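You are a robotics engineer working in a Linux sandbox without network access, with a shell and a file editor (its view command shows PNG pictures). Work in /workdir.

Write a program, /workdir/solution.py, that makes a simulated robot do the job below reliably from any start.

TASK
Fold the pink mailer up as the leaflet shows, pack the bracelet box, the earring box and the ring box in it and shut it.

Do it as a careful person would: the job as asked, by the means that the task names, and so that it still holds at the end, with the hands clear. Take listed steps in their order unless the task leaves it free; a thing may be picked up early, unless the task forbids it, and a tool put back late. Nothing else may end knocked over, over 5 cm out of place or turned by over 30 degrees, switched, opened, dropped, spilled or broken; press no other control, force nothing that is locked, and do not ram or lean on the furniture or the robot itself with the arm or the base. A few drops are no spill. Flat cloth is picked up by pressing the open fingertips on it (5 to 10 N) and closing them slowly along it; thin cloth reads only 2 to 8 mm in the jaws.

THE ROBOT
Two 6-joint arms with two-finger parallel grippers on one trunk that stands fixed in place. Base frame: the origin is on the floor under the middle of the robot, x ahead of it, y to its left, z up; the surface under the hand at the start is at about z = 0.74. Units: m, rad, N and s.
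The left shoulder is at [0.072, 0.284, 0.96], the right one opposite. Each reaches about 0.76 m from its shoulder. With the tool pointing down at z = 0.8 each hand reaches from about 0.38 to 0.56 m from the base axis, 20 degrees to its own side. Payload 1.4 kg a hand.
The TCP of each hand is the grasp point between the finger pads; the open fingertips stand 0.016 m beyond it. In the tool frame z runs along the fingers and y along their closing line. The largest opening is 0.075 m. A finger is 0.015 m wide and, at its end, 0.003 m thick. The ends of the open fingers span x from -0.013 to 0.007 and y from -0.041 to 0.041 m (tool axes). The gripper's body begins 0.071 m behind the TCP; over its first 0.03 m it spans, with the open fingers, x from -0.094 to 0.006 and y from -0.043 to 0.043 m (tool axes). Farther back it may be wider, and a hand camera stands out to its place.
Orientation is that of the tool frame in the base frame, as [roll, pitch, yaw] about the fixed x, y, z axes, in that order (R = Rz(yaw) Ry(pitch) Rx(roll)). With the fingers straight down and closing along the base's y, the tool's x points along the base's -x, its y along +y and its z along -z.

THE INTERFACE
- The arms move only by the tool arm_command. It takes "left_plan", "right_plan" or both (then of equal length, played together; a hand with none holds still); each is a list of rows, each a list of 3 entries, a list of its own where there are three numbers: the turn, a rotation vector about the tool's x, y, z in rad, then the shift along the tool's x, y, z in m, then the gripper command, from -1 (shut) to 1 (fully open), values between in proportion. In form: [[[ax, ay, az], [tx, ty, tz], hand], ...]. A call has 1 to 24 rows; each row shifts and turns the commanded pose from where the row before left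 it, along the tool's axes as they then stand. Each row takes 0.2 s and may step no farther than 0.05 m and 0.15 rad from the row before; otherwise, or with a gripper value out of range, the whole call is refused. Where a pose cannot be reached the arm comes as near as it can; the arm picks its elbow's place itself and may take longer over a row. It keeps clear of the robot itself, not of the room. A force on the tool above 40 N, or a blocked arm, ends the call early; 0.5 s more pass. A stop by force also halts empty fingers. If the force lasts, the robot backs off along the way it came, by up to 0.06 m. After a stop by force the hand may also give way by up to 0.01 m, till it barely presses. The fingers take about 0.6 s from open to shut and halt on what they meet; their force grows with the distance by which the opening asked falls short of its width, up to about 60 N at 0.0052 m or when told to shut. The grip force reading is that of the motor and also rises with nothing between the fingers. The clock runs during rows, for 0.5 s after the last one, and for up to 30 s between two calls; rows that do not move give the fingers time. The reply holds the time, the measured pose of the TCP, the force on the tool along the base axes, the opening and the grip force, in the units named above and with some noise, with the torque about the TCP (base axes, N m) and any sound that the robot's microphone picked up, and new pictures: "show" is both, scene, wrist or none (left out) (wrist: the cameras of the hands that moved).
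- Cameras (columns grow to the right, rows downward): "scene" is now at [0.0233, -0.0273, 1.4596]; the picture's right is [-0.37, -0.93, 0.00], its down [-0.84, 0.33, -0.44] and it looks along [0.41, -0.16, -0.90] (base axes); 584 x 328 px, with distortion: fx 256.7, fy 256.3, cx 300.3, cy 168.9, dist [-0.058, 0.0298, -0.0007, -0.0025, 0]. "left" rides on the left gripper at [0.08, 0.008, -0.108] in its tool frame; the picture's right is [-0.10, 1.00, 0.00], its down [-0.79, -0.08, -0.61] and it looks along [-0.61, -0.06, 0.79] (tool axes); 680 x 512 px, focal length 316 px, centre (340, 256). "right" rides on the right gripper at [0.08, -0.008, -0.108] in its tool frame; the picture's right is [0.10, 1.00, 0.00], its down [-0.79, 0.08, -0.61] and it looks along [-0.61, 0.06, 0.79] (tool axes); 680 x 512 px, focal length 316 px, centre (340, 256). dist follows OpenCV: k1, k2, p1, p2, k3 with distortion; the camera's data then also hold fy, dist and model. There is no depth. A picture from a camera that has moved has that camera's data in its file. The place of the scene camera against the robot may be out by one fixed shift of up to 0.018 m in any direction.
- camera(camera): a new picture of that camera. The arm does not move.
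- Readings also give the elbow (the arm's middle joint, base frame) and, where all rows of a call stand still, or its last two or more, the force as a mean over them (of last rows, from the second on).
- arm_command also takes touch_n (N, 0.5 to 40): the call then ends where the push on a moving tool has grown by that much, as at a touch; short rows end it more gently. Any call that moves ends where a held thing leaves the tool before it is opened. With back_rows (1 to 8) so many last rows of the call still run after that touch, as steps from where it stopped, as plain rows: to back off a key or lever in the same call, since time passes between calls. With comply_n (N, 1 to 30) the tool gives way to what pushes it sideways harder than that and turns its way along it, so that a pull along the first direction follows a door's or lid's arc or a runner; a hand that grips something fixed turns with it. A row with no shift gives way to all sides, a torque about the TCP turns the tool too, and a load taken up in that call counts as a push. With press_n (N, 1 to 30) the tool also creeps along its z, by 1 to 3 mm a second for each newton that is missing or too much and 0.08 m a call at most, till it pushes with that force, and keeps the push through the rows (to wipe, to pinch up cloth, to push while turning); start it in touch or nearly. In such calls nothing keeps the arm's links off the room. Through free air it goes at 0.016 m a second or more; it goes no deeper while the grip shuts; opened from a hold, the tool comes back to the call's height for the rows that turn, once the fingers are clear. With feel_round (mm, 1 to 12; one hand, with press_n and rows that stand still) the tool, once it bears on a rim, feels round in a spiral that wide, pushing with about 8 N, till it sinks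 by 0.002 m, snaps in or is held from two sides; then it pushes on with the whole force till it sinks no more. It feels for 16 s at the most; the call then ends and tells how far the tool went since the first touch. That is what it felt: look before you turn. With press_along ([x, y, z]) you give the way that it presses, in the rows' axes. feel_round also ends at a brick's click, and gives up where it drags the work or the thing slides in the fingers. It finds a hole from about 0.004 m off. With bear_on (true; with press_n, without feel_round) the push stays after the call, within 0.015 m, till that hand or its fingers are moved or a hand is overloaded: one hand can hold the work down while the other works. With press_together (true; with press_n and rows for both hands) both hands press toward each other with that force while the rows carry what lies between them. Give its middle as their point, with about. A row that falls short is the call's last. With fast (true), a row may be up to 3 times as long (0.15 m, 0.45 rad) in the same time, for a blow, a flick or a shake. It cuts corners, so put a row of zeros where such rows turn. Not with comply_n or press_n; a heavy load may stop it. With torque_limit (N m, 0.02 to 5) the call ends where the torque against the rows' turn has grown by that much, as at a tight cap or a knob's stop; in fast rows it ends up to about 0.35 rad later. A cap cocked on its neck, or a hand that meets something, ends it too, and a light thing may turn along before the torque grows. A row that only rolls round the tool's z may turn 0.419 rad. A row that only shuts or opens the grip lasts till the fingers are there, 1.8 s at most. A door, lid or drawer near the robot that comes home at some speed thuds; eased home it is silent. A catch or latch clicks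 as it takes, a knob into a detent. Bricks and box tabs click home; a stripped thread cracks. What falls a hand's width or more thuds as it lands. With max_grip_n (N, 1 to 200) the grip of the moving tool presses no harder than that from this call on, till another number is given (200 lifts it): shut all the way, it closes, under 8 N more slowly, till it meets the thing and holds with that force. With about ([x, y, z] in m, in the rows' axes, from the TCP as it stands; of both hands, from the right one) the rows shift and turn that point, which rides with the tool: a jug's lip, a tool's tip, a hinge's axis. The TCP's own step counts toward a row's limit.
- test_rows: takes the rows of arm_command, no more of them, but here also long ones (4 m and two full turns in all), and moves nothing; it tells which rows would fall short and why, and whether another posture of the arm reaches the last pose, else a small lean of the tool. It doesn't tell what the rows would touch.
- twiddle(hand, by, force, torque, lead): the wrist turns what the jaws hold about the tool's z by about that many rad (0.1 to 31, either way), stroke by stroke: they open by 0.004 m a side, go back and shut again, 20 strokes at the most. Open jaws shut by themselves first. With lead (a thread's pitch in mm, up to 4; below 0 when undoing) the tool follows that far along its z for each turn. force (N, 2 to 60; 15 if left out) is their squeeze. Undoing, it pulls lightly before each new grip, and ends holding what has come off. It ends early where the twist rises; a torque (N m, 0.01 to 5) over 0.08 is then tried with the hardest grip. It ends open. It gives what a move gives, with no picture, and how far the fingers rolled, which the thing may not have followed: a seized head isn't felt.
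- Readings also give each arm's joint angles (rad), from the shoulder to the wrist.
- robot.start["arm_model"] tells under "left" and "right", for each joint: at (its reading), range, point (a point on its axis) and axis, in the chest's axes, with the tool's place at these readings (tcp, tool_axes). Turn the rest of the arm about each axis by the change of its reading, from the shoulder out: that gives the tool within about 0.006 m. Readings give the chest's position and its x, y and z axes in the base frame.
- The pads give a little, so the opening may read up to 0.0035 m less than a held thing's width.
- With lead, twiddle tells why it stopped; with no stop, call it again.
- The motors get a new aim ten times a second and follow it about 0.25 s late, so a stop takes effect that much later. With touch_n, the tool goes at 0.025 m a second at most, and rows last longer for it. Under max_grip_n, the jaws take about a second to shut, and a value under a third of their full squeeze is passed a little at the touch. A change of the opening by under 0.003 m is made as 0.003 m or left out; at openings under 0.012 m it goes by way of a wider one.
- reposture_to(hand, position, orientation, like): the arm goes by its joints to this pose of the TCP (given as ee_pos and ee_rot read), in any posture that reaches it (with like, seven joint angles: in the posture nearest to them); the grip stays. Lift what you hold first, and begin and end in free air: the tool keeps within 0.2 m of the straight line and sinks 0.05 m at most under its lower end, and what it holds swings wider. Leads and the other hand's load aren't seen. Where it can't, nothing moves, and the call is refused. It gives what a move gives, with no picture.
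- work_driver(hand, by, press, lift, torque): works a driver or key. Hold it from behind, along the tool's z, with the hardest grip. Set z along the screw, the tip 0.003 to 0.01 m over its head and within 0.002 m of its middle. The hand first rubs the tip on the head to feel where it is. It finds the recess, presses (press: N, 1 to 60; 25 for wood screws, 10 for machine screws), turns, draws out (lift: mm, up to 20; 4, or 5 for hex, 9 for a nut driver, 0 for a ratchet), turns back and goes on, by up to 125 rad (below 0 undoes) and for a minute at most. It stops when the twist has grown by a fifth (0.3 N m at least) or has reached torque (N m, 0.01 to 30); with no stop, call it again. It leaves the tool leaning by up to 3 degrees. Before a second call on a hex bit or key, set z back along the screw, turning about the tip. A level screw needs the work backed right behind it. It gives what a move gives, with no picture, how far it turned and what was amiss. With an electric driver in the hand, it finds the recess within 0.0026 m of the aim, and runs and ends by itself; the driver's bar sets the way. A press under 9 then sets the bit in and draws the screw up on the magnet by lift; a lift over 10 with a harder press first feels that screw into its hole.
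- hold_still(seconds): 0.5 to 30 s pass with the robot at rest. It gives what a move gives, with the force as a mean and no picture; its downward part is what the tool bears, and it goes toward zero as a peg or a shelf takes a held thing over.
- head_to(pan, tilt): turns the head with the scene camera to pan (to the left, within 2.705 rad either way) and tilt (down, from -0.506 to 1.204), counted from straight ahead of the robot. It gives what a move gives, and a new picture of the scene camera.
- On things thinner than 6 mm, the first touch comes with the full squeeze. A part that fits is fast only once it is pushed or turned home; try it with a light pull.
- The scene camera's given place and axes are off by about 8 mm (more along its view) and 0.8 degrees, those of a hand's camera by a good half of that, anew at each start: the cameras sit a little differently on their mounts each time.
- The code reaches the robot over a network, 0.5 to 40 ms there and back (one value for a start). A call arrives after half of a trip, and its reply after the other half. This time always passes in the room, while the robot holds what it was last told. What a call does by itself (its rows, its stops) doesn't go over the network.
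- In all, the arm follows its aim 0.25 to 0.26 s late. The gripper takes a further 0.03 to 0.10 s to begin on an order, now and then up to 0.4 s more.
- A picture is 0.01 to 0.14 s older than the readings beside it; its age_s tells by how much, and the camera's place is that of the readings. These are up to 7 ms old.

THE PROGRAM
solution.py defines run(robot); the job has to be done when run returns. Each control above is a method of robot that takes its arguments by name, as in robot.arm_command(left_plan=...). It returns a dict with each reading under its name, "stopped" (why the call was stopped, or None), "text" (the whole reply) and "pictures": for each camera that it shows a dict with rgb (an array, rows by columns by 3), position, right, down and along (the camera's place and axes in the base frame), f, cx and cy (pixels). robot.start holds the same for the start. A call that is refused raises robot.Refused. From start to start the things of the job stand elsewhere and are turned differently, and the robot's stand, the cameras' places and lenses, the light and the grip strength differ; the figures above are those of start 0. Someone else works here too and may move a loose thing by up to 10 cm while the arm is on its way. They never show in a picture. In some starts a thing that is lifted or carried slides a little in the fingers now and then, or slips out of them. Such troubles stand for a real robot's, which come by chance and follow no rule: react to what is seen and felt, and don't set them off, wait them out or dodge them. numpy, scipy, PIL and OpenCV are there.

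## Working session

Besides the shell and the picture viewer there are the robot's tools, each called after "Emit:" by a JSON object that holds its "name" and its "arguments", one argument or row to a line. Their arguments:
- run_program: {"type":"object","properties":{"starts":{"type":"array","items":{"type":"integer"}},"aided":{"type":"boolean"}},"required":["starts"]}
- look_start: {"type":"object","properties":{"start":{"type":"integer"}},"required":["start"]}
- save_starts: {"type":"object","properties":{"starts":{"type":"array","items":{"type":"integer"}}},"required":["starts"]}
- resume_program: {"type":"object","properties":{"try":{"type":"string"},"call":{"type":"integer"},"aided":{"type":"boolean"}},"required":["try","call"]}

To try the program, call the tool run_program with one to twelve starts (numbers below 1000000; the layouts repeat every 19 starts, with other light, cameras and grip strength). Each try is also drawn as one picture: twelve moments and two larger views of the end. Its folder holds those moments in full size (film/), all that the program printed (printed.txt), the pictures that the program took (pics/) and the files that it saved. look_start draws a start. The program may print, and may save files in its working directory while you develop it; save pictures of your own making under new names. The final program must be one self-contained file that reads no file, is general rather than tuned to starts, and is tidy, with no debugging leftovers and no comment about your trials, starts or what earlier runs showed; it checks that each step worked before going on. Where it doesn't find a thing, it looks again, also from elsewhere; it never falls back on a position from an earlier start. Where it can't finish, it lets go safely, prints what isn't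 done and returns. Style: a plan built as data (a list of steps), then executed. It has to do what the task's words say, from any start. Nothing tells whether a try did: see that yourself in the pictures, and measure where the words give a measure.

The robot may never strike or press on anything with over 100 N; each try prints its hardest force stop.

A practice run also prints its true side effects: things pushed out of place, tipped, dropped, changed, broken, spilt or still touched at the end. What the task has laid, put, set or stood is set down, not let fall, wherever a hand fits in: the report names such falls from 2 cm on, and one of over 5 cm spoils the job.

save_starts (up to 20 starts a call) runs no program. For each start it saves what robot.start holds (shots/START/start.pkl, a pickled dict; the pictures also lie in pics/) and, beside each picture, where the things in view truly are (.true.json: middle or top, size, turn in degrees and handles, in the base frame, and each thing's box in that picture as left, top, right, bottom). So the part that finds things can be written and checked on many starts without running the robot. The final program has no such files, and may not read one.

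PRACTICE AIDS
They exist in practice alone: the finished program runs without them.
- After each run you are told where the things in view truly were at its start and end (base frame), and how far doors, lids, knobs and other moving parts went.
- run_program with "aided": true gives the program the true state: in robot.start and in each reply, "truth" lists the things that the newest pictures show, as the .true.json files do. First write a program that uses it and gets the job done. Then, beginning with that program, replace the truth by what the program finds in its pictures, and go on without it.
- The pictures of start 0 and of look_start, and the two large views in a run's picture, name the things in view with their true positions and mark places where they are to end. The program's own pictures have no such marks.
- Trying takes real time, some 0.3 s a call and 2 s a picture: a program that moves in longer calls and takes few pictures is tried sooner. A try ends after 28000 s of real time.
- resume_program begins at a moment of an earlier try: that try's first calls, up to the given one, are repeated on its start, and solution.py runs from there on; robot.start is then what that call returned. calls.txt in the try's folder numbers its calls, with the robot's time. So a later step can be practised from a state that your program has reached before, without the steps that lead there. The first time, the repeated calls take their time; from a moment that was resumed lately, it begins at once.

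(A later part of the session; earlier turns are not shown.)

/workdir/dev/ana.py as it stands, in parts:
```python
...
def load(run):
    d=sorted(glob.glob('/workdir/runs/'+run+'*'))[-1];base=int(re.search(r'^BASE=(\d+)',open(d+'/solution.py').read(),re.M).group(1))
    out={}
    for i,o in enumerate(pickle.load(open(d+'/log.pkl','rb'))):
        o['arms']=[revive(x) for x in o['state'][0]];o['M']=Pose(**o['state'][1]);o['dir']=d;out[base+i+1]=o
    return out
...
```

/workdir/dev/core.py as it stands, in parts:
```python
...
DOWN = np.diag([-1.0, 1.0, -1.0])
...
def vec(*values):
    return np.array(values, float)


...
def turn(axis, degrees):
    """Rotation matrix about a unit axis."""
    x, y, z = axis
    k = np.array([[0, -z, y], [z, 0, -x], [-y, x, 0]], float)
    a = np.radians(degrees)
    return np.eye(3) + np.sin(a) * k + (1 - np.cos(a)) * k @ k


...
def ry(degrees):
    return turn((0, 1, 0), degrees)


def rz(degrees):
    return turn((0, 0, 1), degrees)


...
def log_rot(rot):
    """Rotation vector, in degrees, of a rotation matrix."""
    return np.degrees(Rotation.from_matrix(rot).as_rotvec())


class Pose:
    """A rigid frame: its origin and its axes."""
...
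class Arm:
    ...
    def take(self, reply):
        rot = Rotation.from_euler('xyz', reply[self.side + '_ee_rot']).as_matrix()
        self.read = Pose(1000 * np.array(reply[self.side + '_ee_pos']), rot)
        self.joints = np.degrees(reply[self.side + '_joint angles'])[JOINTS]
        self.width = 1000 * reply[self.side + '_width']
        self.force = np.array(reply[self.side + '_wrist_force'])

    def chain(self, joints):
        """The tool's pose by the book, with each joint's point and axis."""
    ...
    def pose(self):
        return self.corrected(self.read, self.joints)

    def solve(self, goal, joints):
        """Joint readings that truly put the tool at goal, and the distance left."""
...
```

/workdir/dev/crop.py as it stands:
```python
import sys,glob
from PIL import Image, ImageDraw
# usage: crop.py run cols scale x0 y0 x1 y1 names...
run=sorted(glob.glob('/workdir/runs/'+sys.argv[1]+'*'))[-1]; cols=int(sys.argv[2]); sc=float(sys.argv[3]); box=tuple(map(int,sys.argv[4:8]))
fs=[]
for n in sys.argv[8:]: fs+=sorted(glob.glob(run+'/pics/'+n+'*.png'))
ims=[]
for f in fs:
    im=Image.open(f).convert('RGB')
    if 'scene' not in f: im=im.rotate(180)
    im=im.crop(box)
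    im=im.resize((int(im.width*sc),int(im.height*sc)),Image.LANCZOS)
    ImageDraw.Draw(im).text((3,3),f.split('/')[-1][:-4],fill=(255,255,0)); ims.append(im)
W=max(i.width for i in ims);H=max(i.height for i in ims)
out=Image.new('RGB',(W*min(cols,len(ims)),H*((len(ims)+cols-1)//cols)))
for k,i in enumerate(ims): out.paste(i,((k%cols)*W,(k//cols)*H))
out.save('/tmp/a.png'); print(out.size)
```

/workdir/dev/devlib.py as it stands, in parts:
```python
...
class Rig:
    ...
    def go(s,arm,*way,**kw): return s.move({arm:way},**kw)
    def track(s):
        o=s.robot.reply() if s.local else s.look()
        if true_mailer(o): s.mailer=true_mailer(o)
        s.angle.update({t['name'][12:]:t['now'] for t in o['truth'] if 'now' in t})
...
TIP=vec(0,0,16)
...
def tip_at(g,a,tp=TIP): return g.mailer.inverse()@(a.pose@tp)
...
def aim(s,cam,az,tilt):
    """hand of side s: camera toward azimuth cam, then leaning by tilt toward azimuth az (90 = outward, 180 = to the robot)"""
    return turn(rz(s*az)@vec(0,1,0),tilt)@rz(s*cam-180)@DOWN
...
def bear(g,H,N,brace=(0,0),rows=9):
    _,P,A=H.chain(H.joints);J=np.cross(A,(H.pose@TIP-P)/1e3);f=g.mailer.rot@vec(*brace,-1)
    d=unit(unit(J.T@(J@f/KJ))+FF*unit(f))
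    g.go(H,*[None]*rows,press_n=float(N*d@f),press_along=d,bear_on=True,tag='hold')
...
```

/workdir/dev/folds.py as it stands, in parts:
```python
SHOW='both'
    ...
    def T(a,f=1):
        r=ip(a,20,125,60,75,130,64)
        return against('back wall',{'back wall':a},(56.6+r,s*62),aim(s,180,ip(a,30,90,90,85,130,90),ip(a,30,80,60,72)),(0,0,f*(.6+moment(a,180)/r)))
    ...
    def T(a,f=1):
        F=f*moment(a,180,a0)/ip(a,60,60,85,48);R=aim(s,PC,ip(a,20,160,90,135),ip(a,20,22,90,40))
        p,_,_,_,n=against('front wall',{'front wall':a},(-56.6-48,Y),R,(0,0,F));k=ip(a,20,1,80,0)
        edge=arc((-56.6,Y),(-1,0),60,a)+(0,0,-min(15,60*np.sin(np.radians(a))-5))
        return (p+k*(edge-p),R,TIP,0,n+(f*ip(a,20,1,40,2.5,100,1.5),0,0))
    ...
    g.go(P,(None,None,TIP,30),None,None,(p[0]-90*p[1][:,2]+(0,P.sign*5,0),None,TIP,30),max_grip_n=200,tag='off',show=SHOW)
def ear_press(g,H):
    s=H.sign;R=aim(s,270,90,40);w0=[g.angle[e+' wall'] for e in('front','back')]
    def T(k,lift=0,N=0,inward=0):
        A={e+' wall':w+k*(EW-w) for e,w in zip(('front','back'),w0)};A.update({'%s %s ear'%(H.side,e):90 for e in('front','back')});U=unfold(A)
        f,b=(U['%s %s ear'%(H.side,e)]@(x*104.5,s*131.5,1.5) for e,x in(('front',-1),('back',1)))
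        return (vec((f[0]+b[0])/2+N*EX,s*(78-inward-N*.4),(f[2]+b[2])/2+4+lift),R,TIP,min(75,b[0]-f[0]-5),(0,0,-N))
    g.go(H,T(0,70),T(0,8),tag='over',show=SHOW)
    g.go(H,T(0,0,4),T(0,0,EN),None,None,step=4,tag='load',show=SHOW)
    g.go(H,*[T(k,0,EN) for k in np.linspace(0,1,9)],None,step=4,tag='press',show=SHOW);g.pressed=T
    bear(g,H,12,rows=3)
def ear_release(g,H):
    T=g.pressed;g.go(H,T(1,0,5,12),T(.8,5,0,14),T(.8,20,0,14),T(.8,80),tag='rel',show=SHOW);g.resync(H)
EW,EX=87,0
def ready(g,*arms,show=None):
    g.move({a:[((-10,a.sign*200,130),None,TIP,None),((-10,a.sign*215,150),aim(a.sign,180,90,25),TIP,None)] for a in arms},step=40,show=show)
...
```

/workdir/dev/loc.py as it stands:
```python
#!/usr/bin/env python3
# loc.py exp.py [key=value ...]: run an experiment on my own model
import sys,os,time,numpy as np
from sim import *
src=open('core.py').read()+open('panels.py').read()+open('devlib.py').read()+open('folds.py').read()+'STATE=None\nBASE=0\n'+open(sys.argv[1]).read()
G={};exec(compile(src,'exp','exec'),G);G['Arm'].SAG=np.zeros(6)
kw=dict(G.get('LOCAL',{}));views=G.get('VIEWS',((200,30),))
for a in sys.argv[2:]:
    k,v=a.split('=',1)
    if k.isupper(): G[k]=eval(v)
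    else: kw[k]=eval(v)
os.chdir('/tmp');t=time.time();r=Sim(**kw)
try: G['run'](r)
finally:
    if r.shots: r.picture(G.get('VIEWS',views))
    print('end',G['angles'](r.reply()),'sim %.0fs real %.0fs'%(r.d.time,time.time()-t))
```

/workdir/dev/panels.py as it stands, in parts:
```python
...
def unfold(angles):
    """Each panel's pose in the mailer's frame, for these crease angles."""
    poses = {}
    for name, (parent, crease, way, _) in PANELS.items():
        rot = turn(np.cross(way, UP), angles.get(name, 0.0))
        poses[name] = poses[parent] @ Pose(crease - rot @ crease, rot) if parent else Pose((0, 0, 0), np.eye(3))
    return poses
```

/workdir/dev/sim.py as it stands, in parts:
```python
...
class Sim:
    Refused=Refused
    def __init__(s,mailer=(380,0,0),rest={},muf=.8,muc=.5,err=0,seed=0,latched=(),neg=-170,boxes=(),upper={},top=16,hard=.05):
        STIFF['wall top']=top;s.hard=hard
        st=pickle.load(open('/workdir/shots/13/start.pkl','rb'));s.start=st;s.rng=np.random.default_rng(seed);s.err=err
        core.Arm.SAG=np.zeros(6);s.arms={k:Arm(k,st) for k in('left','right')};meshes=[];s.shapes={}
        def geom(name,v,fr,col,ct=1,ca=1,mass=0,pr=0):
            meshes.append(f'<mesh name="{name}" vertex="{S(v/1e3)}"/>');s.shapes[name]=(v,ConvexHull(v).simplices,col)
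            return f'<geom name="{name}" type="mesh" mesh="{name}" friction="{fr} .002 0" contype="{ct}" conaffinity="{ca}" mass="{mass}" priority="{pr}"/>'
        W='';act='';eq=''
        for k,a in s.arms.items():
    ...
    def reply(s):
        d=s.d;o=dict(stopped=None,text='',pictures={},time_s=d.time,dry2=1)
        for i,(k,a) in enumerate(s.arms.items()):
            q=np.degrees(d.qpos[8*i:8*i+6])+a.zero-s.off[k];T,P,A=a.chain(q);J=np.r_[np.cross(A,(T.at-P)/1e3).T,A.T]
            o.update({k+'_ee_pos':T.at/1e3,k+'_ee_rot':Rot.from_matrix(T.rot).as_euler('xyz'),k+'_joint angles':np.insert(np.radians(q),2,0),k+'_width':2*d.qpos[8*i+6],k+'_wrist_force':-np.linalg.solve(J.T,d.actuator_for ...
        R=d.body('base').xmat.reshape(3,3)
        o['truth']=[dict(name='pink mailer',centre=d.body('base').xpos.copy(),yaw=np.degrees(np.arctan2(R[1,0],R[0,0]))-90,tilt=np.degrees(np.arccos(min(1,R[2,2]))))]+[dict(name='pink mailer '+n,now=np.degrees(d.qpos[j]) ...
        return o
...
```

Emit:
{"name": "resume_program", "arguments": {
  "try": "044_start13",
  "call": 238,
  "aided": true
}}

```text
start 13: the program ran to its end; ended at 509 s after 33 calls; force stops 6, the hardest at 52 N; side effects: none; picture: runs/046_start13/film.png
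truly, at the start (base frame, m): pink mailer middle [0.421, 0.005, 0.741], turned -97.0 degrees; bracelet box middle [0.419, -0.299, 0.749], turned 132.0 degrees; pink mailer inside top [0.425, 0.005, 0.743], turned -97.0 degrees; earring box middle [0.318, -0.262, 0.749], turned -94.0 degrees; ring box middle [0.395, 0.36, 0.75], turned -80.0 degrees; pink mailer left front ear middle [0.35, 0.129, 0.741], turned to -0.0 degrees (shut 90.0, open 0.0); pink mailer right wall top middle [0.403, -0.152, 0.741], turned to 0.0 degrees (shut 90.0, open 0.0); pink mailer right inner wall middle [0.399, -0.185, 0.741], turned to 0.0 degrees (shut 90.0, open 0.0); pink mailer right outer wall middle [0.407, -0.118, 0.741], turned to -0.0 degrees (shut 90.0, open 0.0); pink mailer right front ear middle [0.323, -0.099, 0.741], turned to -0.0 degrees (shut 90.0, open 0.0); pink mailer front wall middle [0.335, 0.015, 0.741], turned to 0.0 degrees (shut 90.0, open 0.0); pink mailer left outer wall middle [0.436, 0.128, 0.741], turned to -0.0 degrees (shut 90.0, open 0.0); pink mailer left wall top middle [0.44, 0.162, 0.741], turned to 0.0 degrees (shut 90.0, open 0.0); pink mailer right back ear middle [0.493, -0.119, 0.741], turned to 0.0 degrees (shut 90.0, open 0.0); pink mailer left inner wall middle [0.444, 0.195, 0.741], turned to 0.0 degrees (shut 90.0, open 0.0); pink mailer left back ear middle [0.52, 0.109, 0.741], turned to 0.0 degrees (shut 90.0, open 0.0)
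truly, at the end (base frame, m): pink mailer middle [0.402, 0.026, 0.741], turned -86.0 degrees; bracelet box middle [0.419, -0.299, 0.749], turned 132.0 degrees; pink mailer inside top [0.406, 0.026, 0.743], turned -86.0 degrees; earring box middle [0.319, -0.278, 0.749], turned -103.0 degrees; ring box middle [0.395, 0.36, 0.75], turned -80.0 degrees; pink mailer left inner wall middle [0.388, 0.215, 0.752], turned to 19.1 degrees (shut 90.0, open 0.0); pink mailer left lid wing middle [0.504, 0.138, 0.844], turned to 0.2 degrees (shut 90.0, open 0.0); pink mailer right inner wall middle [0.412, -0.108, 0.818], turned to 52.0 degrees (shut 90.0, open 0.0); pink mailer left front ear middle [0.349, 0.12, 0.778], turned to 72.8 degrees (shut 90.0, open 0.0); pink mailer left back ear middle [0.441, 0.132, 0.777], turned to 59.9 degrees (shut 90.0, open 0.0); pink mailer left wall top middle [0.39, 0.183, 0.742], turned to 0.6 degrees (shut 90.0, open 0.0); pink mailer right wall top middle [0.412, -0.113, 0.786], turned to 7.6 degrees (shut 90.0, open 0.0); pink mailer left outer wall middle [0.393, 0.15, 0.742], turned to 0.2 degrees (shut 90.0, open 0.0); pink mailer right lid wing middle [0.514, -0.069, 0.848], turned to 18.6 degrees (shut 90.0, open 0.0); pink mailer right outer wall middle [0.41, -0.089, 0.763], turned to 43.8 degrees (shut 90.0, open 0.0); pink mailer right front ear middle [0.363, -0.074, 0.778], turned to 73.0 degrees (shut 90.0, open 0.0)
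truly, parts that move: pink mailer left front ear turns from 90 (shut) to 0 (open) degrees: -0 at the start, -0 to 86.8 on the way, 72.8 at the end; pink mailer right wall top turns from 90 (shut) to 0 (open) degrees: 0 at the start, 0 to 24.7 on the way, 7.6 at the end; pink mailer right inner wall turns from 90 (shut) to 0 (open) degrees: 0 at the start, 0 to 118.1 on the way, 52 at the end; pink mailer right outer wall turns from 90 (shut) to 0 (open) degrees: -0 at the start, -0 to 90.8 on the way, 43.8 at the end; pink mailer right front ear turns from 90 (shut) to 0 (open) degrees: -0 at the start, -0 to 92 on the way, 73 at the end; pink mailer front wall turns from 90 (shut) to 0 (open) degrees: 0 at the start, 0 to 92.2 on the way, 67.4 at the end; pink mailer left outer wall turns from 90 (shut) to 0 (open) degrees: -0 at the start, -0 to 1.3 on the way, 0.2 at the end; pink mailer left wall top turns from 90 (shut) to 0 (open) degrees: 0 at the start, 0 to 1 on the way, 0.6 at the end
404,-14,741 6 t0  
256 k4 r(-16,-72,64) e(-10,5,-8) F(5,-3,3) w30 Lbe=74 Lfe=78 Li=20 Rbe=91 Ri=95 Ro=90 Rt=13 b=70 f=92 M404,-14,741 6 t0  
257 k5 r(-20,-73,54) e(-14,2,-11) F(4,0,1) w29 Lbe=74 Lfe=78 Li=20 Ri=117 Ro=90 Rt=11 b=69 f=92 M404,-14,741 6 t0  
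258 k6 r(-21,-75,50) e(-15,1,-7) F(2,-2,13) w25 Lbe=74 Lfe=78 Li=20 Rfe=90 Ri=118 Ro=90 Rt=15 b=70 f=92 M404,-14,741 6 t0  
259 k7 r(-23,-74,45) e(-17,2,-2) F(-4,-10,29) w23 Lbe=74 Lfe=78 Li=20 Rfe=90 Ri=114 Ro=90 Rt=21 b=70 f=92 M404,-14,741 6 t0  
260 k8 r(-20,-71,51) e(-14,9,23) F(-3,-4,14) w22 Lbe=72 Lfe=77 Rfe=89 Ri=113 Ro=90 Rt=22 b=70 f=79 M405,-8,741 6 t0 stopped in row 4 (right hand): the force on the tool passed its limit at 42 N (the readings are from after the stop); the commande 
261 k8 r(-19,-65,52) e(-13,15,24) F(-6,-5,15) w21 Lbe=72 Lfe=83 Rfe=91 Ri=112 Ro=91 Rt=23 b=70 f=78 M405,-4,741 6 t0 stopped in row 8 (right hand): the force on the tool passed its limit at 46 N (the readings are from after the stop); the commande 
262 k8 r(-19,-61,52) e(-13,19,25) F(-5,-5,17) w21 Lbe=73 Lfe=87 Rfe=92 Ri=112 Ro=91 Rt=22 b=70 f=76 M405,0,741 6 t0 stopped in row 10 (right hand): the force on the tool passed its limit at 44 N (the readings are from after the stop); the command 
263 squeeze r(-19,-62,44) e(-13,28,22) F(0,-1,14) w26 Lbe=72 Lfe=73 Rfe=91 Ri=112 Ro=90 Rt=24 b=71 f=74 M404,4,741 5 t0 stopped in row 4 (right hand): the force on the tool passed its limit at 50 N (the readings are from after the stop); the commande 
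264 push r(-18,-58,42) e(-12,32,20) F(-4,-1,12) w27 Lbe=72 Lfe=73 Rfe=89 Ri=112 Ro=90 Rt=25 b=71 f=74 M404,8,741 5 t0 stopped in row 4 (right hand): the force on the tool passed its limit at 52 N (the readings are from after the stop); the commande 
265 open r(-21,-62,32) e(-15,28,10) F(1,1,-3) w55 Lbe=59 Lfe=73 Rbe=76 Rfe=75 Ri=67 Ro=60 Rt=10 b=70 f=68 lid=-13 M401,18,742 6 t0 stopped in row 4 (right hand): the force on the tool passed its limit at 41 N (the readings are from after the stop); the commande 
266 off r(-39,-90,106) e(1,0,0) F(4,2,-2) w70 Lbe=60 Lfe=80 Rbe=71 Rfe=73 Ri=52 Ro=52 Rt=8 b=69 f=66 lid=-13 M404,29,741 2 t0  
267 rel l(0,78,136) e(0,0,-2) F(4,-2,-3) w38 Lbe=60 Lfe=73 Rbe=71 Rfe=73 Ri=52 Ro=52 Rt=8 b=69 f=67 lid=-13 M401,28,741 3 t0  
269  l(-10,215,150) e(0,0,0) F(-3,0,-2) w38 r(-9,-215,154) e(1,0,4) F(-6,2,-1) w70 Lbe=60 Lfe=73 Li=19 Rfe=73 Ri=52 Ro=44 Rt=8 Rw=19 M402,26,741 4 t0  
271 look Lbe=60 Lfe=73 Li=19 Rfe=73 Ri=52 Ro=44 Rt=8 Rw=19 M402,26,741 4 t0
```

```bash
cd /workdir/dev; head -12 ../runs/046_start13/printed.txt | ./flt 200; ls ../runs/046_start13/pics | grep png | tr '\n' ' '
```

```text
239 look Lbe=72 Lfe=73 Li=20 Rbe=71 Rfe=73 Ri=20 Rw=19 M408,-15,742 5 t0
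247 look Lbe=72 Lfe=73 Rbe=90 Rfe=90 Ri=66 Ro=90 Rt=13 b=64 f=64 M408,-15,741 5 t0
249 over l(0,79,75) e(0,1,0) F(0,0,3) w74 Lbe=72 Lfe=73 Rbe=89 Rfe=89 Ri=68 Ro=90 Rt=13 f=64 M408,-15,741 5 t0 
250 load l(-13,78,58) e(-13,6,-8) F(1,3,16) w74 Lbe=73 Lfe=78 Li=20 Rbe=89 Rfe=90 Ri=68 Ro=90 Rt=13 f=57 M408,-15,741 5 t0 
251 press l(-6,79,46) e(-6,6,-9) F(0,3,18) w29 Lbe=73 Lfe=76 Li=20 Rbe=90 Rfe=90 Ri=69 Ro=90 Rt=12 f=92 M406,-15,741 7 t0 
252 hold l(-6,78,47) e(-6,6,-9) F(2,3,12) w29 
253 k1 r(-7,-74,91) e(-1,3,-3) F(-2,-3,2) w45 Lbe=73 Lfe=76 Li=20 Rbe=90 Ri=40 Ro=90 f=92 M406,-15,742 7 t0 
254 k2 r(-7,-85,80) e(-1,4,0) F(0,-7,4) w29 Lbe=74 Lfe=78 Li=20 Rbe=90 Ri=40 Ro=90 b=70 f=92 M405,-14,742 6 t1 
255 k3 r(-11,-78,74) e(-5,4,-4) F(0,-2,2) w29 Lbe=74 Lfe=78 Li=20 Rbe=91 Ri=61 Ro=90 Rt=9 b=70 f=92 M404,-14,741 6 t0 
256 k4 r(-16,-72,64) e(-10,5,-8) F(5,-3,3) w30 Lbe=74 Lfe=78 Li=20 Rbe=91 Ri=95 Ro=90 Rt=13 b=70 f=92 M404,-14,741 6 t0 
257 k5 r(-20,-73,54) e(-14,2,-11) F(4,0,1) w29 Lbe=74 Lfe=78 Li=20 Ri=117 Ro=90 Rt=11 b=69 f=92 M404,-14,741 6 t0 
258 k6 r(-21,-75,50) e(-15,1,-7) F(2,-2,13) w25 Lbe=74 Lfe=78 Li=20 Rfe=90 Ri=118 Ro=90 Rt=15 b=70 f=92 M404,-14,741 6 t0 
293_scene.png 294_scene.png 302_scene.png 304_left.png 304_scene.png 305_left.png 305_scene.png 306_left.png 306_scene.png 308_right.png 308_scene.png 309_right.png 309_scene.png 310_right.png 310_scene.png 311_right.png 311_scene.png 312_right.png 312_scene.png 313_right.png 313_scene.png 314_right.png 314_scene.png 315_right.png 315_scene.png 316_right.png 316_scene.png 317_right.png 317_scene.png 318_right.png 318_scene.png 319_right.png 319_scene.png 320_right.png 320_scene.png 321_right.png 321_scene.png 322_left.png 322_scene.png 324_left.png 324_right.png 324_scene.png 326_scene.png 
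```

```bash
cd /workdir/dev; python3 crop.py 046 3 1.3 170 110 520 400 309_right 310_right 311_right 312_right 313_right 314_right
```

```text
(1365, 754)
```

View /tmp/a.png

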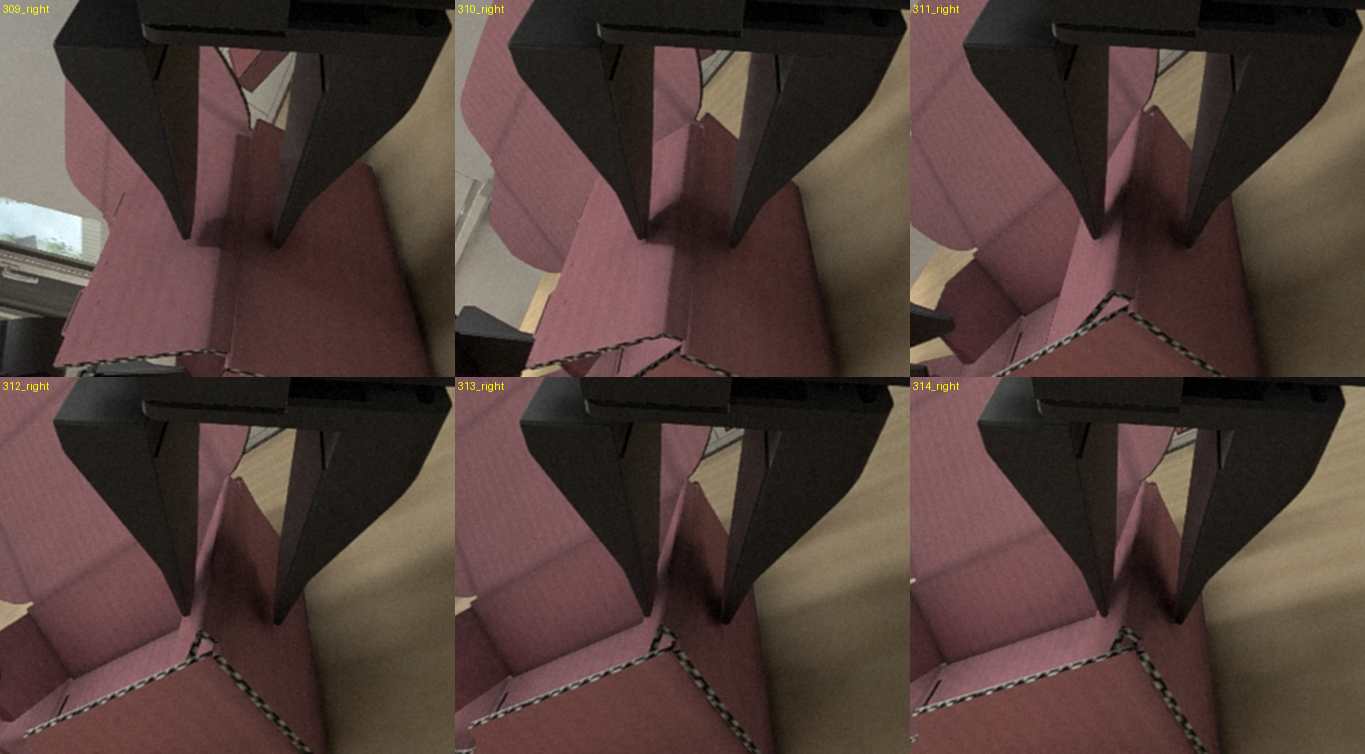

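```bash
cd /workdir/dev; cat ana.py; python3 - <<'E'
from ana import *
for run,ns in(('045',(251,252,253)),('046',(249,250,251,252))):
    C=load(run)
    for n in ns:
        o=C[n];r=o['arms'][0];M=o['M']
        print(run,n,'torque',M.rot.T@o['left_torque'],'F',M.rot.T@r.force,'defl',M.rot.T@log_rot(r.read.rot@r.told.rot.T),'pos',M.rot.T@(r.read.at-r.told.at),'rot err',M.rot.T@log_rot(r.pose.rot@(M.rot@(turn(rz(90)@vec(0,1,0),40)@rz(90)@DOWN)).T),np.round(o['left_torque'],2).tolist())
E
```

```text
import pickle,glob,re,numpy as np,core
from core import *
exec(open('/workdir/dev/panels.py').read())
np.set_printoptions(precision=1,suppress=True,linewidth=200)
def revive(d):
    a=Arm.__new__(Arm);a.__dict__={k:(Pose(**v) if isinstance(v,dict) else v) for k,v in d.items()};return a
def load(run):
    d=sorted(glob.glob('/workdir/runs/'+run+'*'))[-1];base=int(re.search(r'^BASE=(\d+)',open(d+'/solution.py').read(),re.M).group(1))
    out={}
    for i,o in enumerate(pickle.load(open(d+'/log.pkl','rb'))):
        o['arms']=[revive(x) for x in o['state'][0]];o['M']=Pose(**o['state'][1]);o['dir']=d;out[base+i+1]=o
    return out
def ik(a,T,q):
    q=q.copy()
    for _ in range(8):
        b,P,A=a.chain(q);q=q+np.linalg.solve(np.r_[np.radians(np.cross(A,b.at-P)).T,A.T],b.change_to(T))
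    return q
045 251 torque [ 0.1  0.1 -0. ] F [-0.4  0.4  3.1] defl [ 0.1 -0.2 -0.1] pos [-0.5  0.4  0.3] rot err [ 0.1 -0.1 -0.1] [0.05, 0.08, -0.01]
045 252 torque [ 0.3  0.4 -0.1] F [ 2.2  1.2 15.2] defl [-7.2 -0.8 -0.5] pos [  5.4 -13.5  24.1] rot err [0.8 3.2 1.2] [0.25, 0.45, -0.11]
045 253 torque [ 0.2  0.1 -0. ] F [-0.5  1.5 16. ] defl [-7.2 -2.3 -0.7] pos [ 10.6 -14.   23.8] rot err [0.9 1.6 1.1] [0.2, 0.16, -0.02]
046 249 torque [0. 0. 0.] F [ 0.3 -0.2  3.2] defl [ 0.2 -0.2 -0.1] pos [0.  0.7 0.4] rot err [ 0.2 -0.2 -0.2] [0.04, 0.03, 0.0]
046 250 torque [ 0.3  0.3 -0.1] F [ 0.6  3.5 16.4] defl [-7.4 -0.4 -0.7] pos [  3.7 -13.4  24.5] rot err [0.7 3.7 1.1] [0.25, 0.36, -0.1]
046 251 torque [0.5 0.1 0. ] F [ 0.1  2.9 17.9] defl [-6.7 -2.7 -1. ] pos [ 10.  -13.3  23.3] rot err [1.3 1.3 0.8] [0.47, 0.09, 0.03]
046 252 torque [0.3 0.1 0. ] F [ 1.6  2.9 12.3] defl [-6.7 -2.7 -1.1] pos [  9.8 -13.4  23.8] rot err [1.3 1.3 0.8] [0.26, 0.08, 0.01]
```

```bash
cd /workdir/dev; python3 - <<'E'
s=open('sim.py').read()
s=s.replace("k+'_grip_force':-d.actuator_force[7*i+6]/2}","k+'_torque':-np.linalg.solve(J.T,d.actuator_force[7*i:7*i+6])[3:],k+'_grip_force':-d.actuator_force[7*i+6]/2}").replace("top=16,hard=.05","top=16,hard=.03")
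open('sim.py','w').write(s)
s=open('core.py').read()
s=s.replace("""        self.force = np.array(reply[self.side + '_wrist_force'])
""","""        self.force = np.array(reply[self.side + '_wrist_force'])
        self.torque = np.array(reply[self.side + '_torque'])
""")
open('core.py','w').write(s)
s=open('folds.py').read()
a=s.index("def ear_press");b=s.index("def ear_release")
s=s[:a]+'''def ear_press(g,H):
    s=H.sign;R=aim(s,270,90,40);w0=[g.angle[e+' wall'] for e in('front','back')];fix=vec(0,0)
    def T(k,lift=0,N=0,inward=0):
        A={e+' wall':w+k*(EW-w) for e,w in zip(('front','back'),w0)};A.update({'%s %s ear'%(H.side,e):90 for e in('front','back')});U=unfold(A)
        f,b=(U['%s %s ear'%(H.side,e)]@(x*104.5,s*131.5,1.5) for e,x in(('front',-1),('back',1)))
        return (vec((f[0]+b[0])/2+fix[0],s*(78-inward-N*.4),(f[2]+b[2])/2+4+lift),ry(fix[1])@R,TIP,min(75,b[0]-f[0]-5),(0,0,-N))
    g.go(H,T(0,70),T(0,8),tag='over',show=SHOW);t0=(g.mailer.rot.T@H.torque)[1]
    for k,N in EP:
        w=T(k,0,N);g.go(H,w,None,step=4,tag='press %.1f %.1f'%tuple(fix),show=SHOW if EV else None)
        tq=(g.mailer.rot.T@H.torque)[1]-t0;ex=tip_at(g,H)[0]-(w[0][0]-fix[0])+(0 if g.local else .25*N)
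        fix+=(-GX*ex,GR*tq)
    g.pressed=T;bear(g,H,12,rows=3)
EP=[(0,3),(0,7),(0,10),(0,13),(.12,14),(.3,14),(.5,14),(.75,14),(1,14)];GX,GR,EV=.6,5,0
'''+s[b:]
s=s.replace("EW,EX=87,0","EW=89")
open('folds.py','w').write(s)
E
cat > l11.py <<'E'
LOCAL=dict(mailer=(400,0,0),rest={'right lid wing':18,'back wall':68,'lid':-13,'front wall':64,'left inner wall':20,'right front ear':88,'left front ear':73,'right back ear':88,'left back ear':72});VIEWS=((180,15),(90,10))
RO=0;DX=0
def run(robot):
    g=Rig(robot);L,R=g.arms;g.track();P,H=R,L;g.angle.update({'front wall':64,'back wall':64})
    g.mailer=g.mailer@Pose((DX,0,60)-ry(RO)@vec(0,0,60),ry(RO))
    ear_press(g,H)
E
./loc.py l11.py RO=-2 DX=-3 | sed 's/R[a-z]*=[0-9]* //g; s/ M[0-9].* t[0-9]//' | ./flt 200
for a in "RO=-2 DX=3" "RO=2 DX=-3" "RO=2 DX=3" "RO=0 DX=6" "RO=0 DX=-6" "RO=-3.5 DX=0" "RO=3.5 DX=0"; do echo $a $(./loc.py l11.py $a | tail -1|grep -o 'b=.* lid')   $(./loc.py l11.py $a GX=0 GR=0| tail -1|grep -o 'b=.* lid'); done
```

```text
1 over l(0,78,75) e(0,0,1) F(-1,0,2) w75 Lbe=72 Lfe=73 Li=20 b=64 f=64 lid=-13 
2 press 0.0 0.0 l(-1,80,63) e(-1,4,-4) F(0,1,3) w75 Lbe=72 Lfe=73 Li=20 b=64 f=64 lid=-13 Lp1~lfe:1
3 press 0.9 0.6 l(-2,81,62) e(-3,5,-5) F(-3,2,8) w75 Lbe=72 Lfe=73 Li=20 b=62 f=64 lid=-13 Lp1~lfe:6
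4 press 2.0 -1.2 l(3,80,61) e(1,6,-5) F(5,2,7) w75 Lbe=72 Lfe=74 Li=20 b=61 f=68 lid=-12 Lp1~lfe:10
5 press 0.1 4.2 l(-3,79,61) e(-4,6,-5) F(-6,3,16) w75 Lbe=77 Lfe=72 Li=20 b=65 f=64 lid=-12 Lm1~lbe:14 Lp1~lfe:10
6 press 2.2 -0.6 l(6,80,60) e(3,8,-6) F(5,2,12) w69 Lbe=72 Lfe=73 Li=20 b=61 f=71 lid=-12 Lm1~lbe:11 Lp1~lfe:13
7 press -1.2 3.7 l(-2,80,58) e(-1,7,-6) F(-4,2,17) w59 Lbe=73 Lfe=71 Li=20 b=72 f=69 lid=-12 Lm1~lbe:9 Lp1~lfe:8
8 press 0.1 0.3 l(3,80,56) e(3,7,-6) F(4,3,12) w49 Lbe=72 Lfe=71 Li=20 b=72 f=79 lid=-12 Lm1~lbe:7 Lp1~lfe:9
9 press -1.8 4.1 l(0,80,53) e(2,7,-5) F(-3,2,16) w37 Lbe=72 Lfe=70 Li=20 b=81 f=82 lid=-11 Lm1~lbe:8 Lp1~lfe:8
10 press -1.9 1.0 l(2,80,49) e(4,7,-5) F(4,3,13) w26 Lbe=72 Lfe=69 Li=20 b=83 f=90 lid=-11 Lm1~lbe:8 Lp1~lfe:10
11 hold l(2,80,49) e(4,7,-5) F(3,3,14) w26 Lbe=71 Lfe=69 Li=20 b=83 f=90 lid=-11 Lm1~lbe:8 Lp1~lfe:8
end Lbe=71 Lfe=69 Li=20 b=83 f=90 lid=-11 sim 13s real 2s
RO=-2 DX=3 b=86 f=82 lid b=88 f=85 lid
RO=2 DX=-3 b=85 f=92 lid b=62 f=93 lid
RO=2 DX=3 b=88 f=84 lid b=91 f=81 lid
RO=0 DX=6 b=90 f=81 lid b=93 f=63 lid
RO=0 DX=-6 b=62 f=93 lid b=61 f=92 lid
RO=-3.5 DX=0 b=84 f=88 lid b=84 f=88 lid
RO=3.5 DX=0 b=89 f=90 lid b=83 f=91 lid
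```

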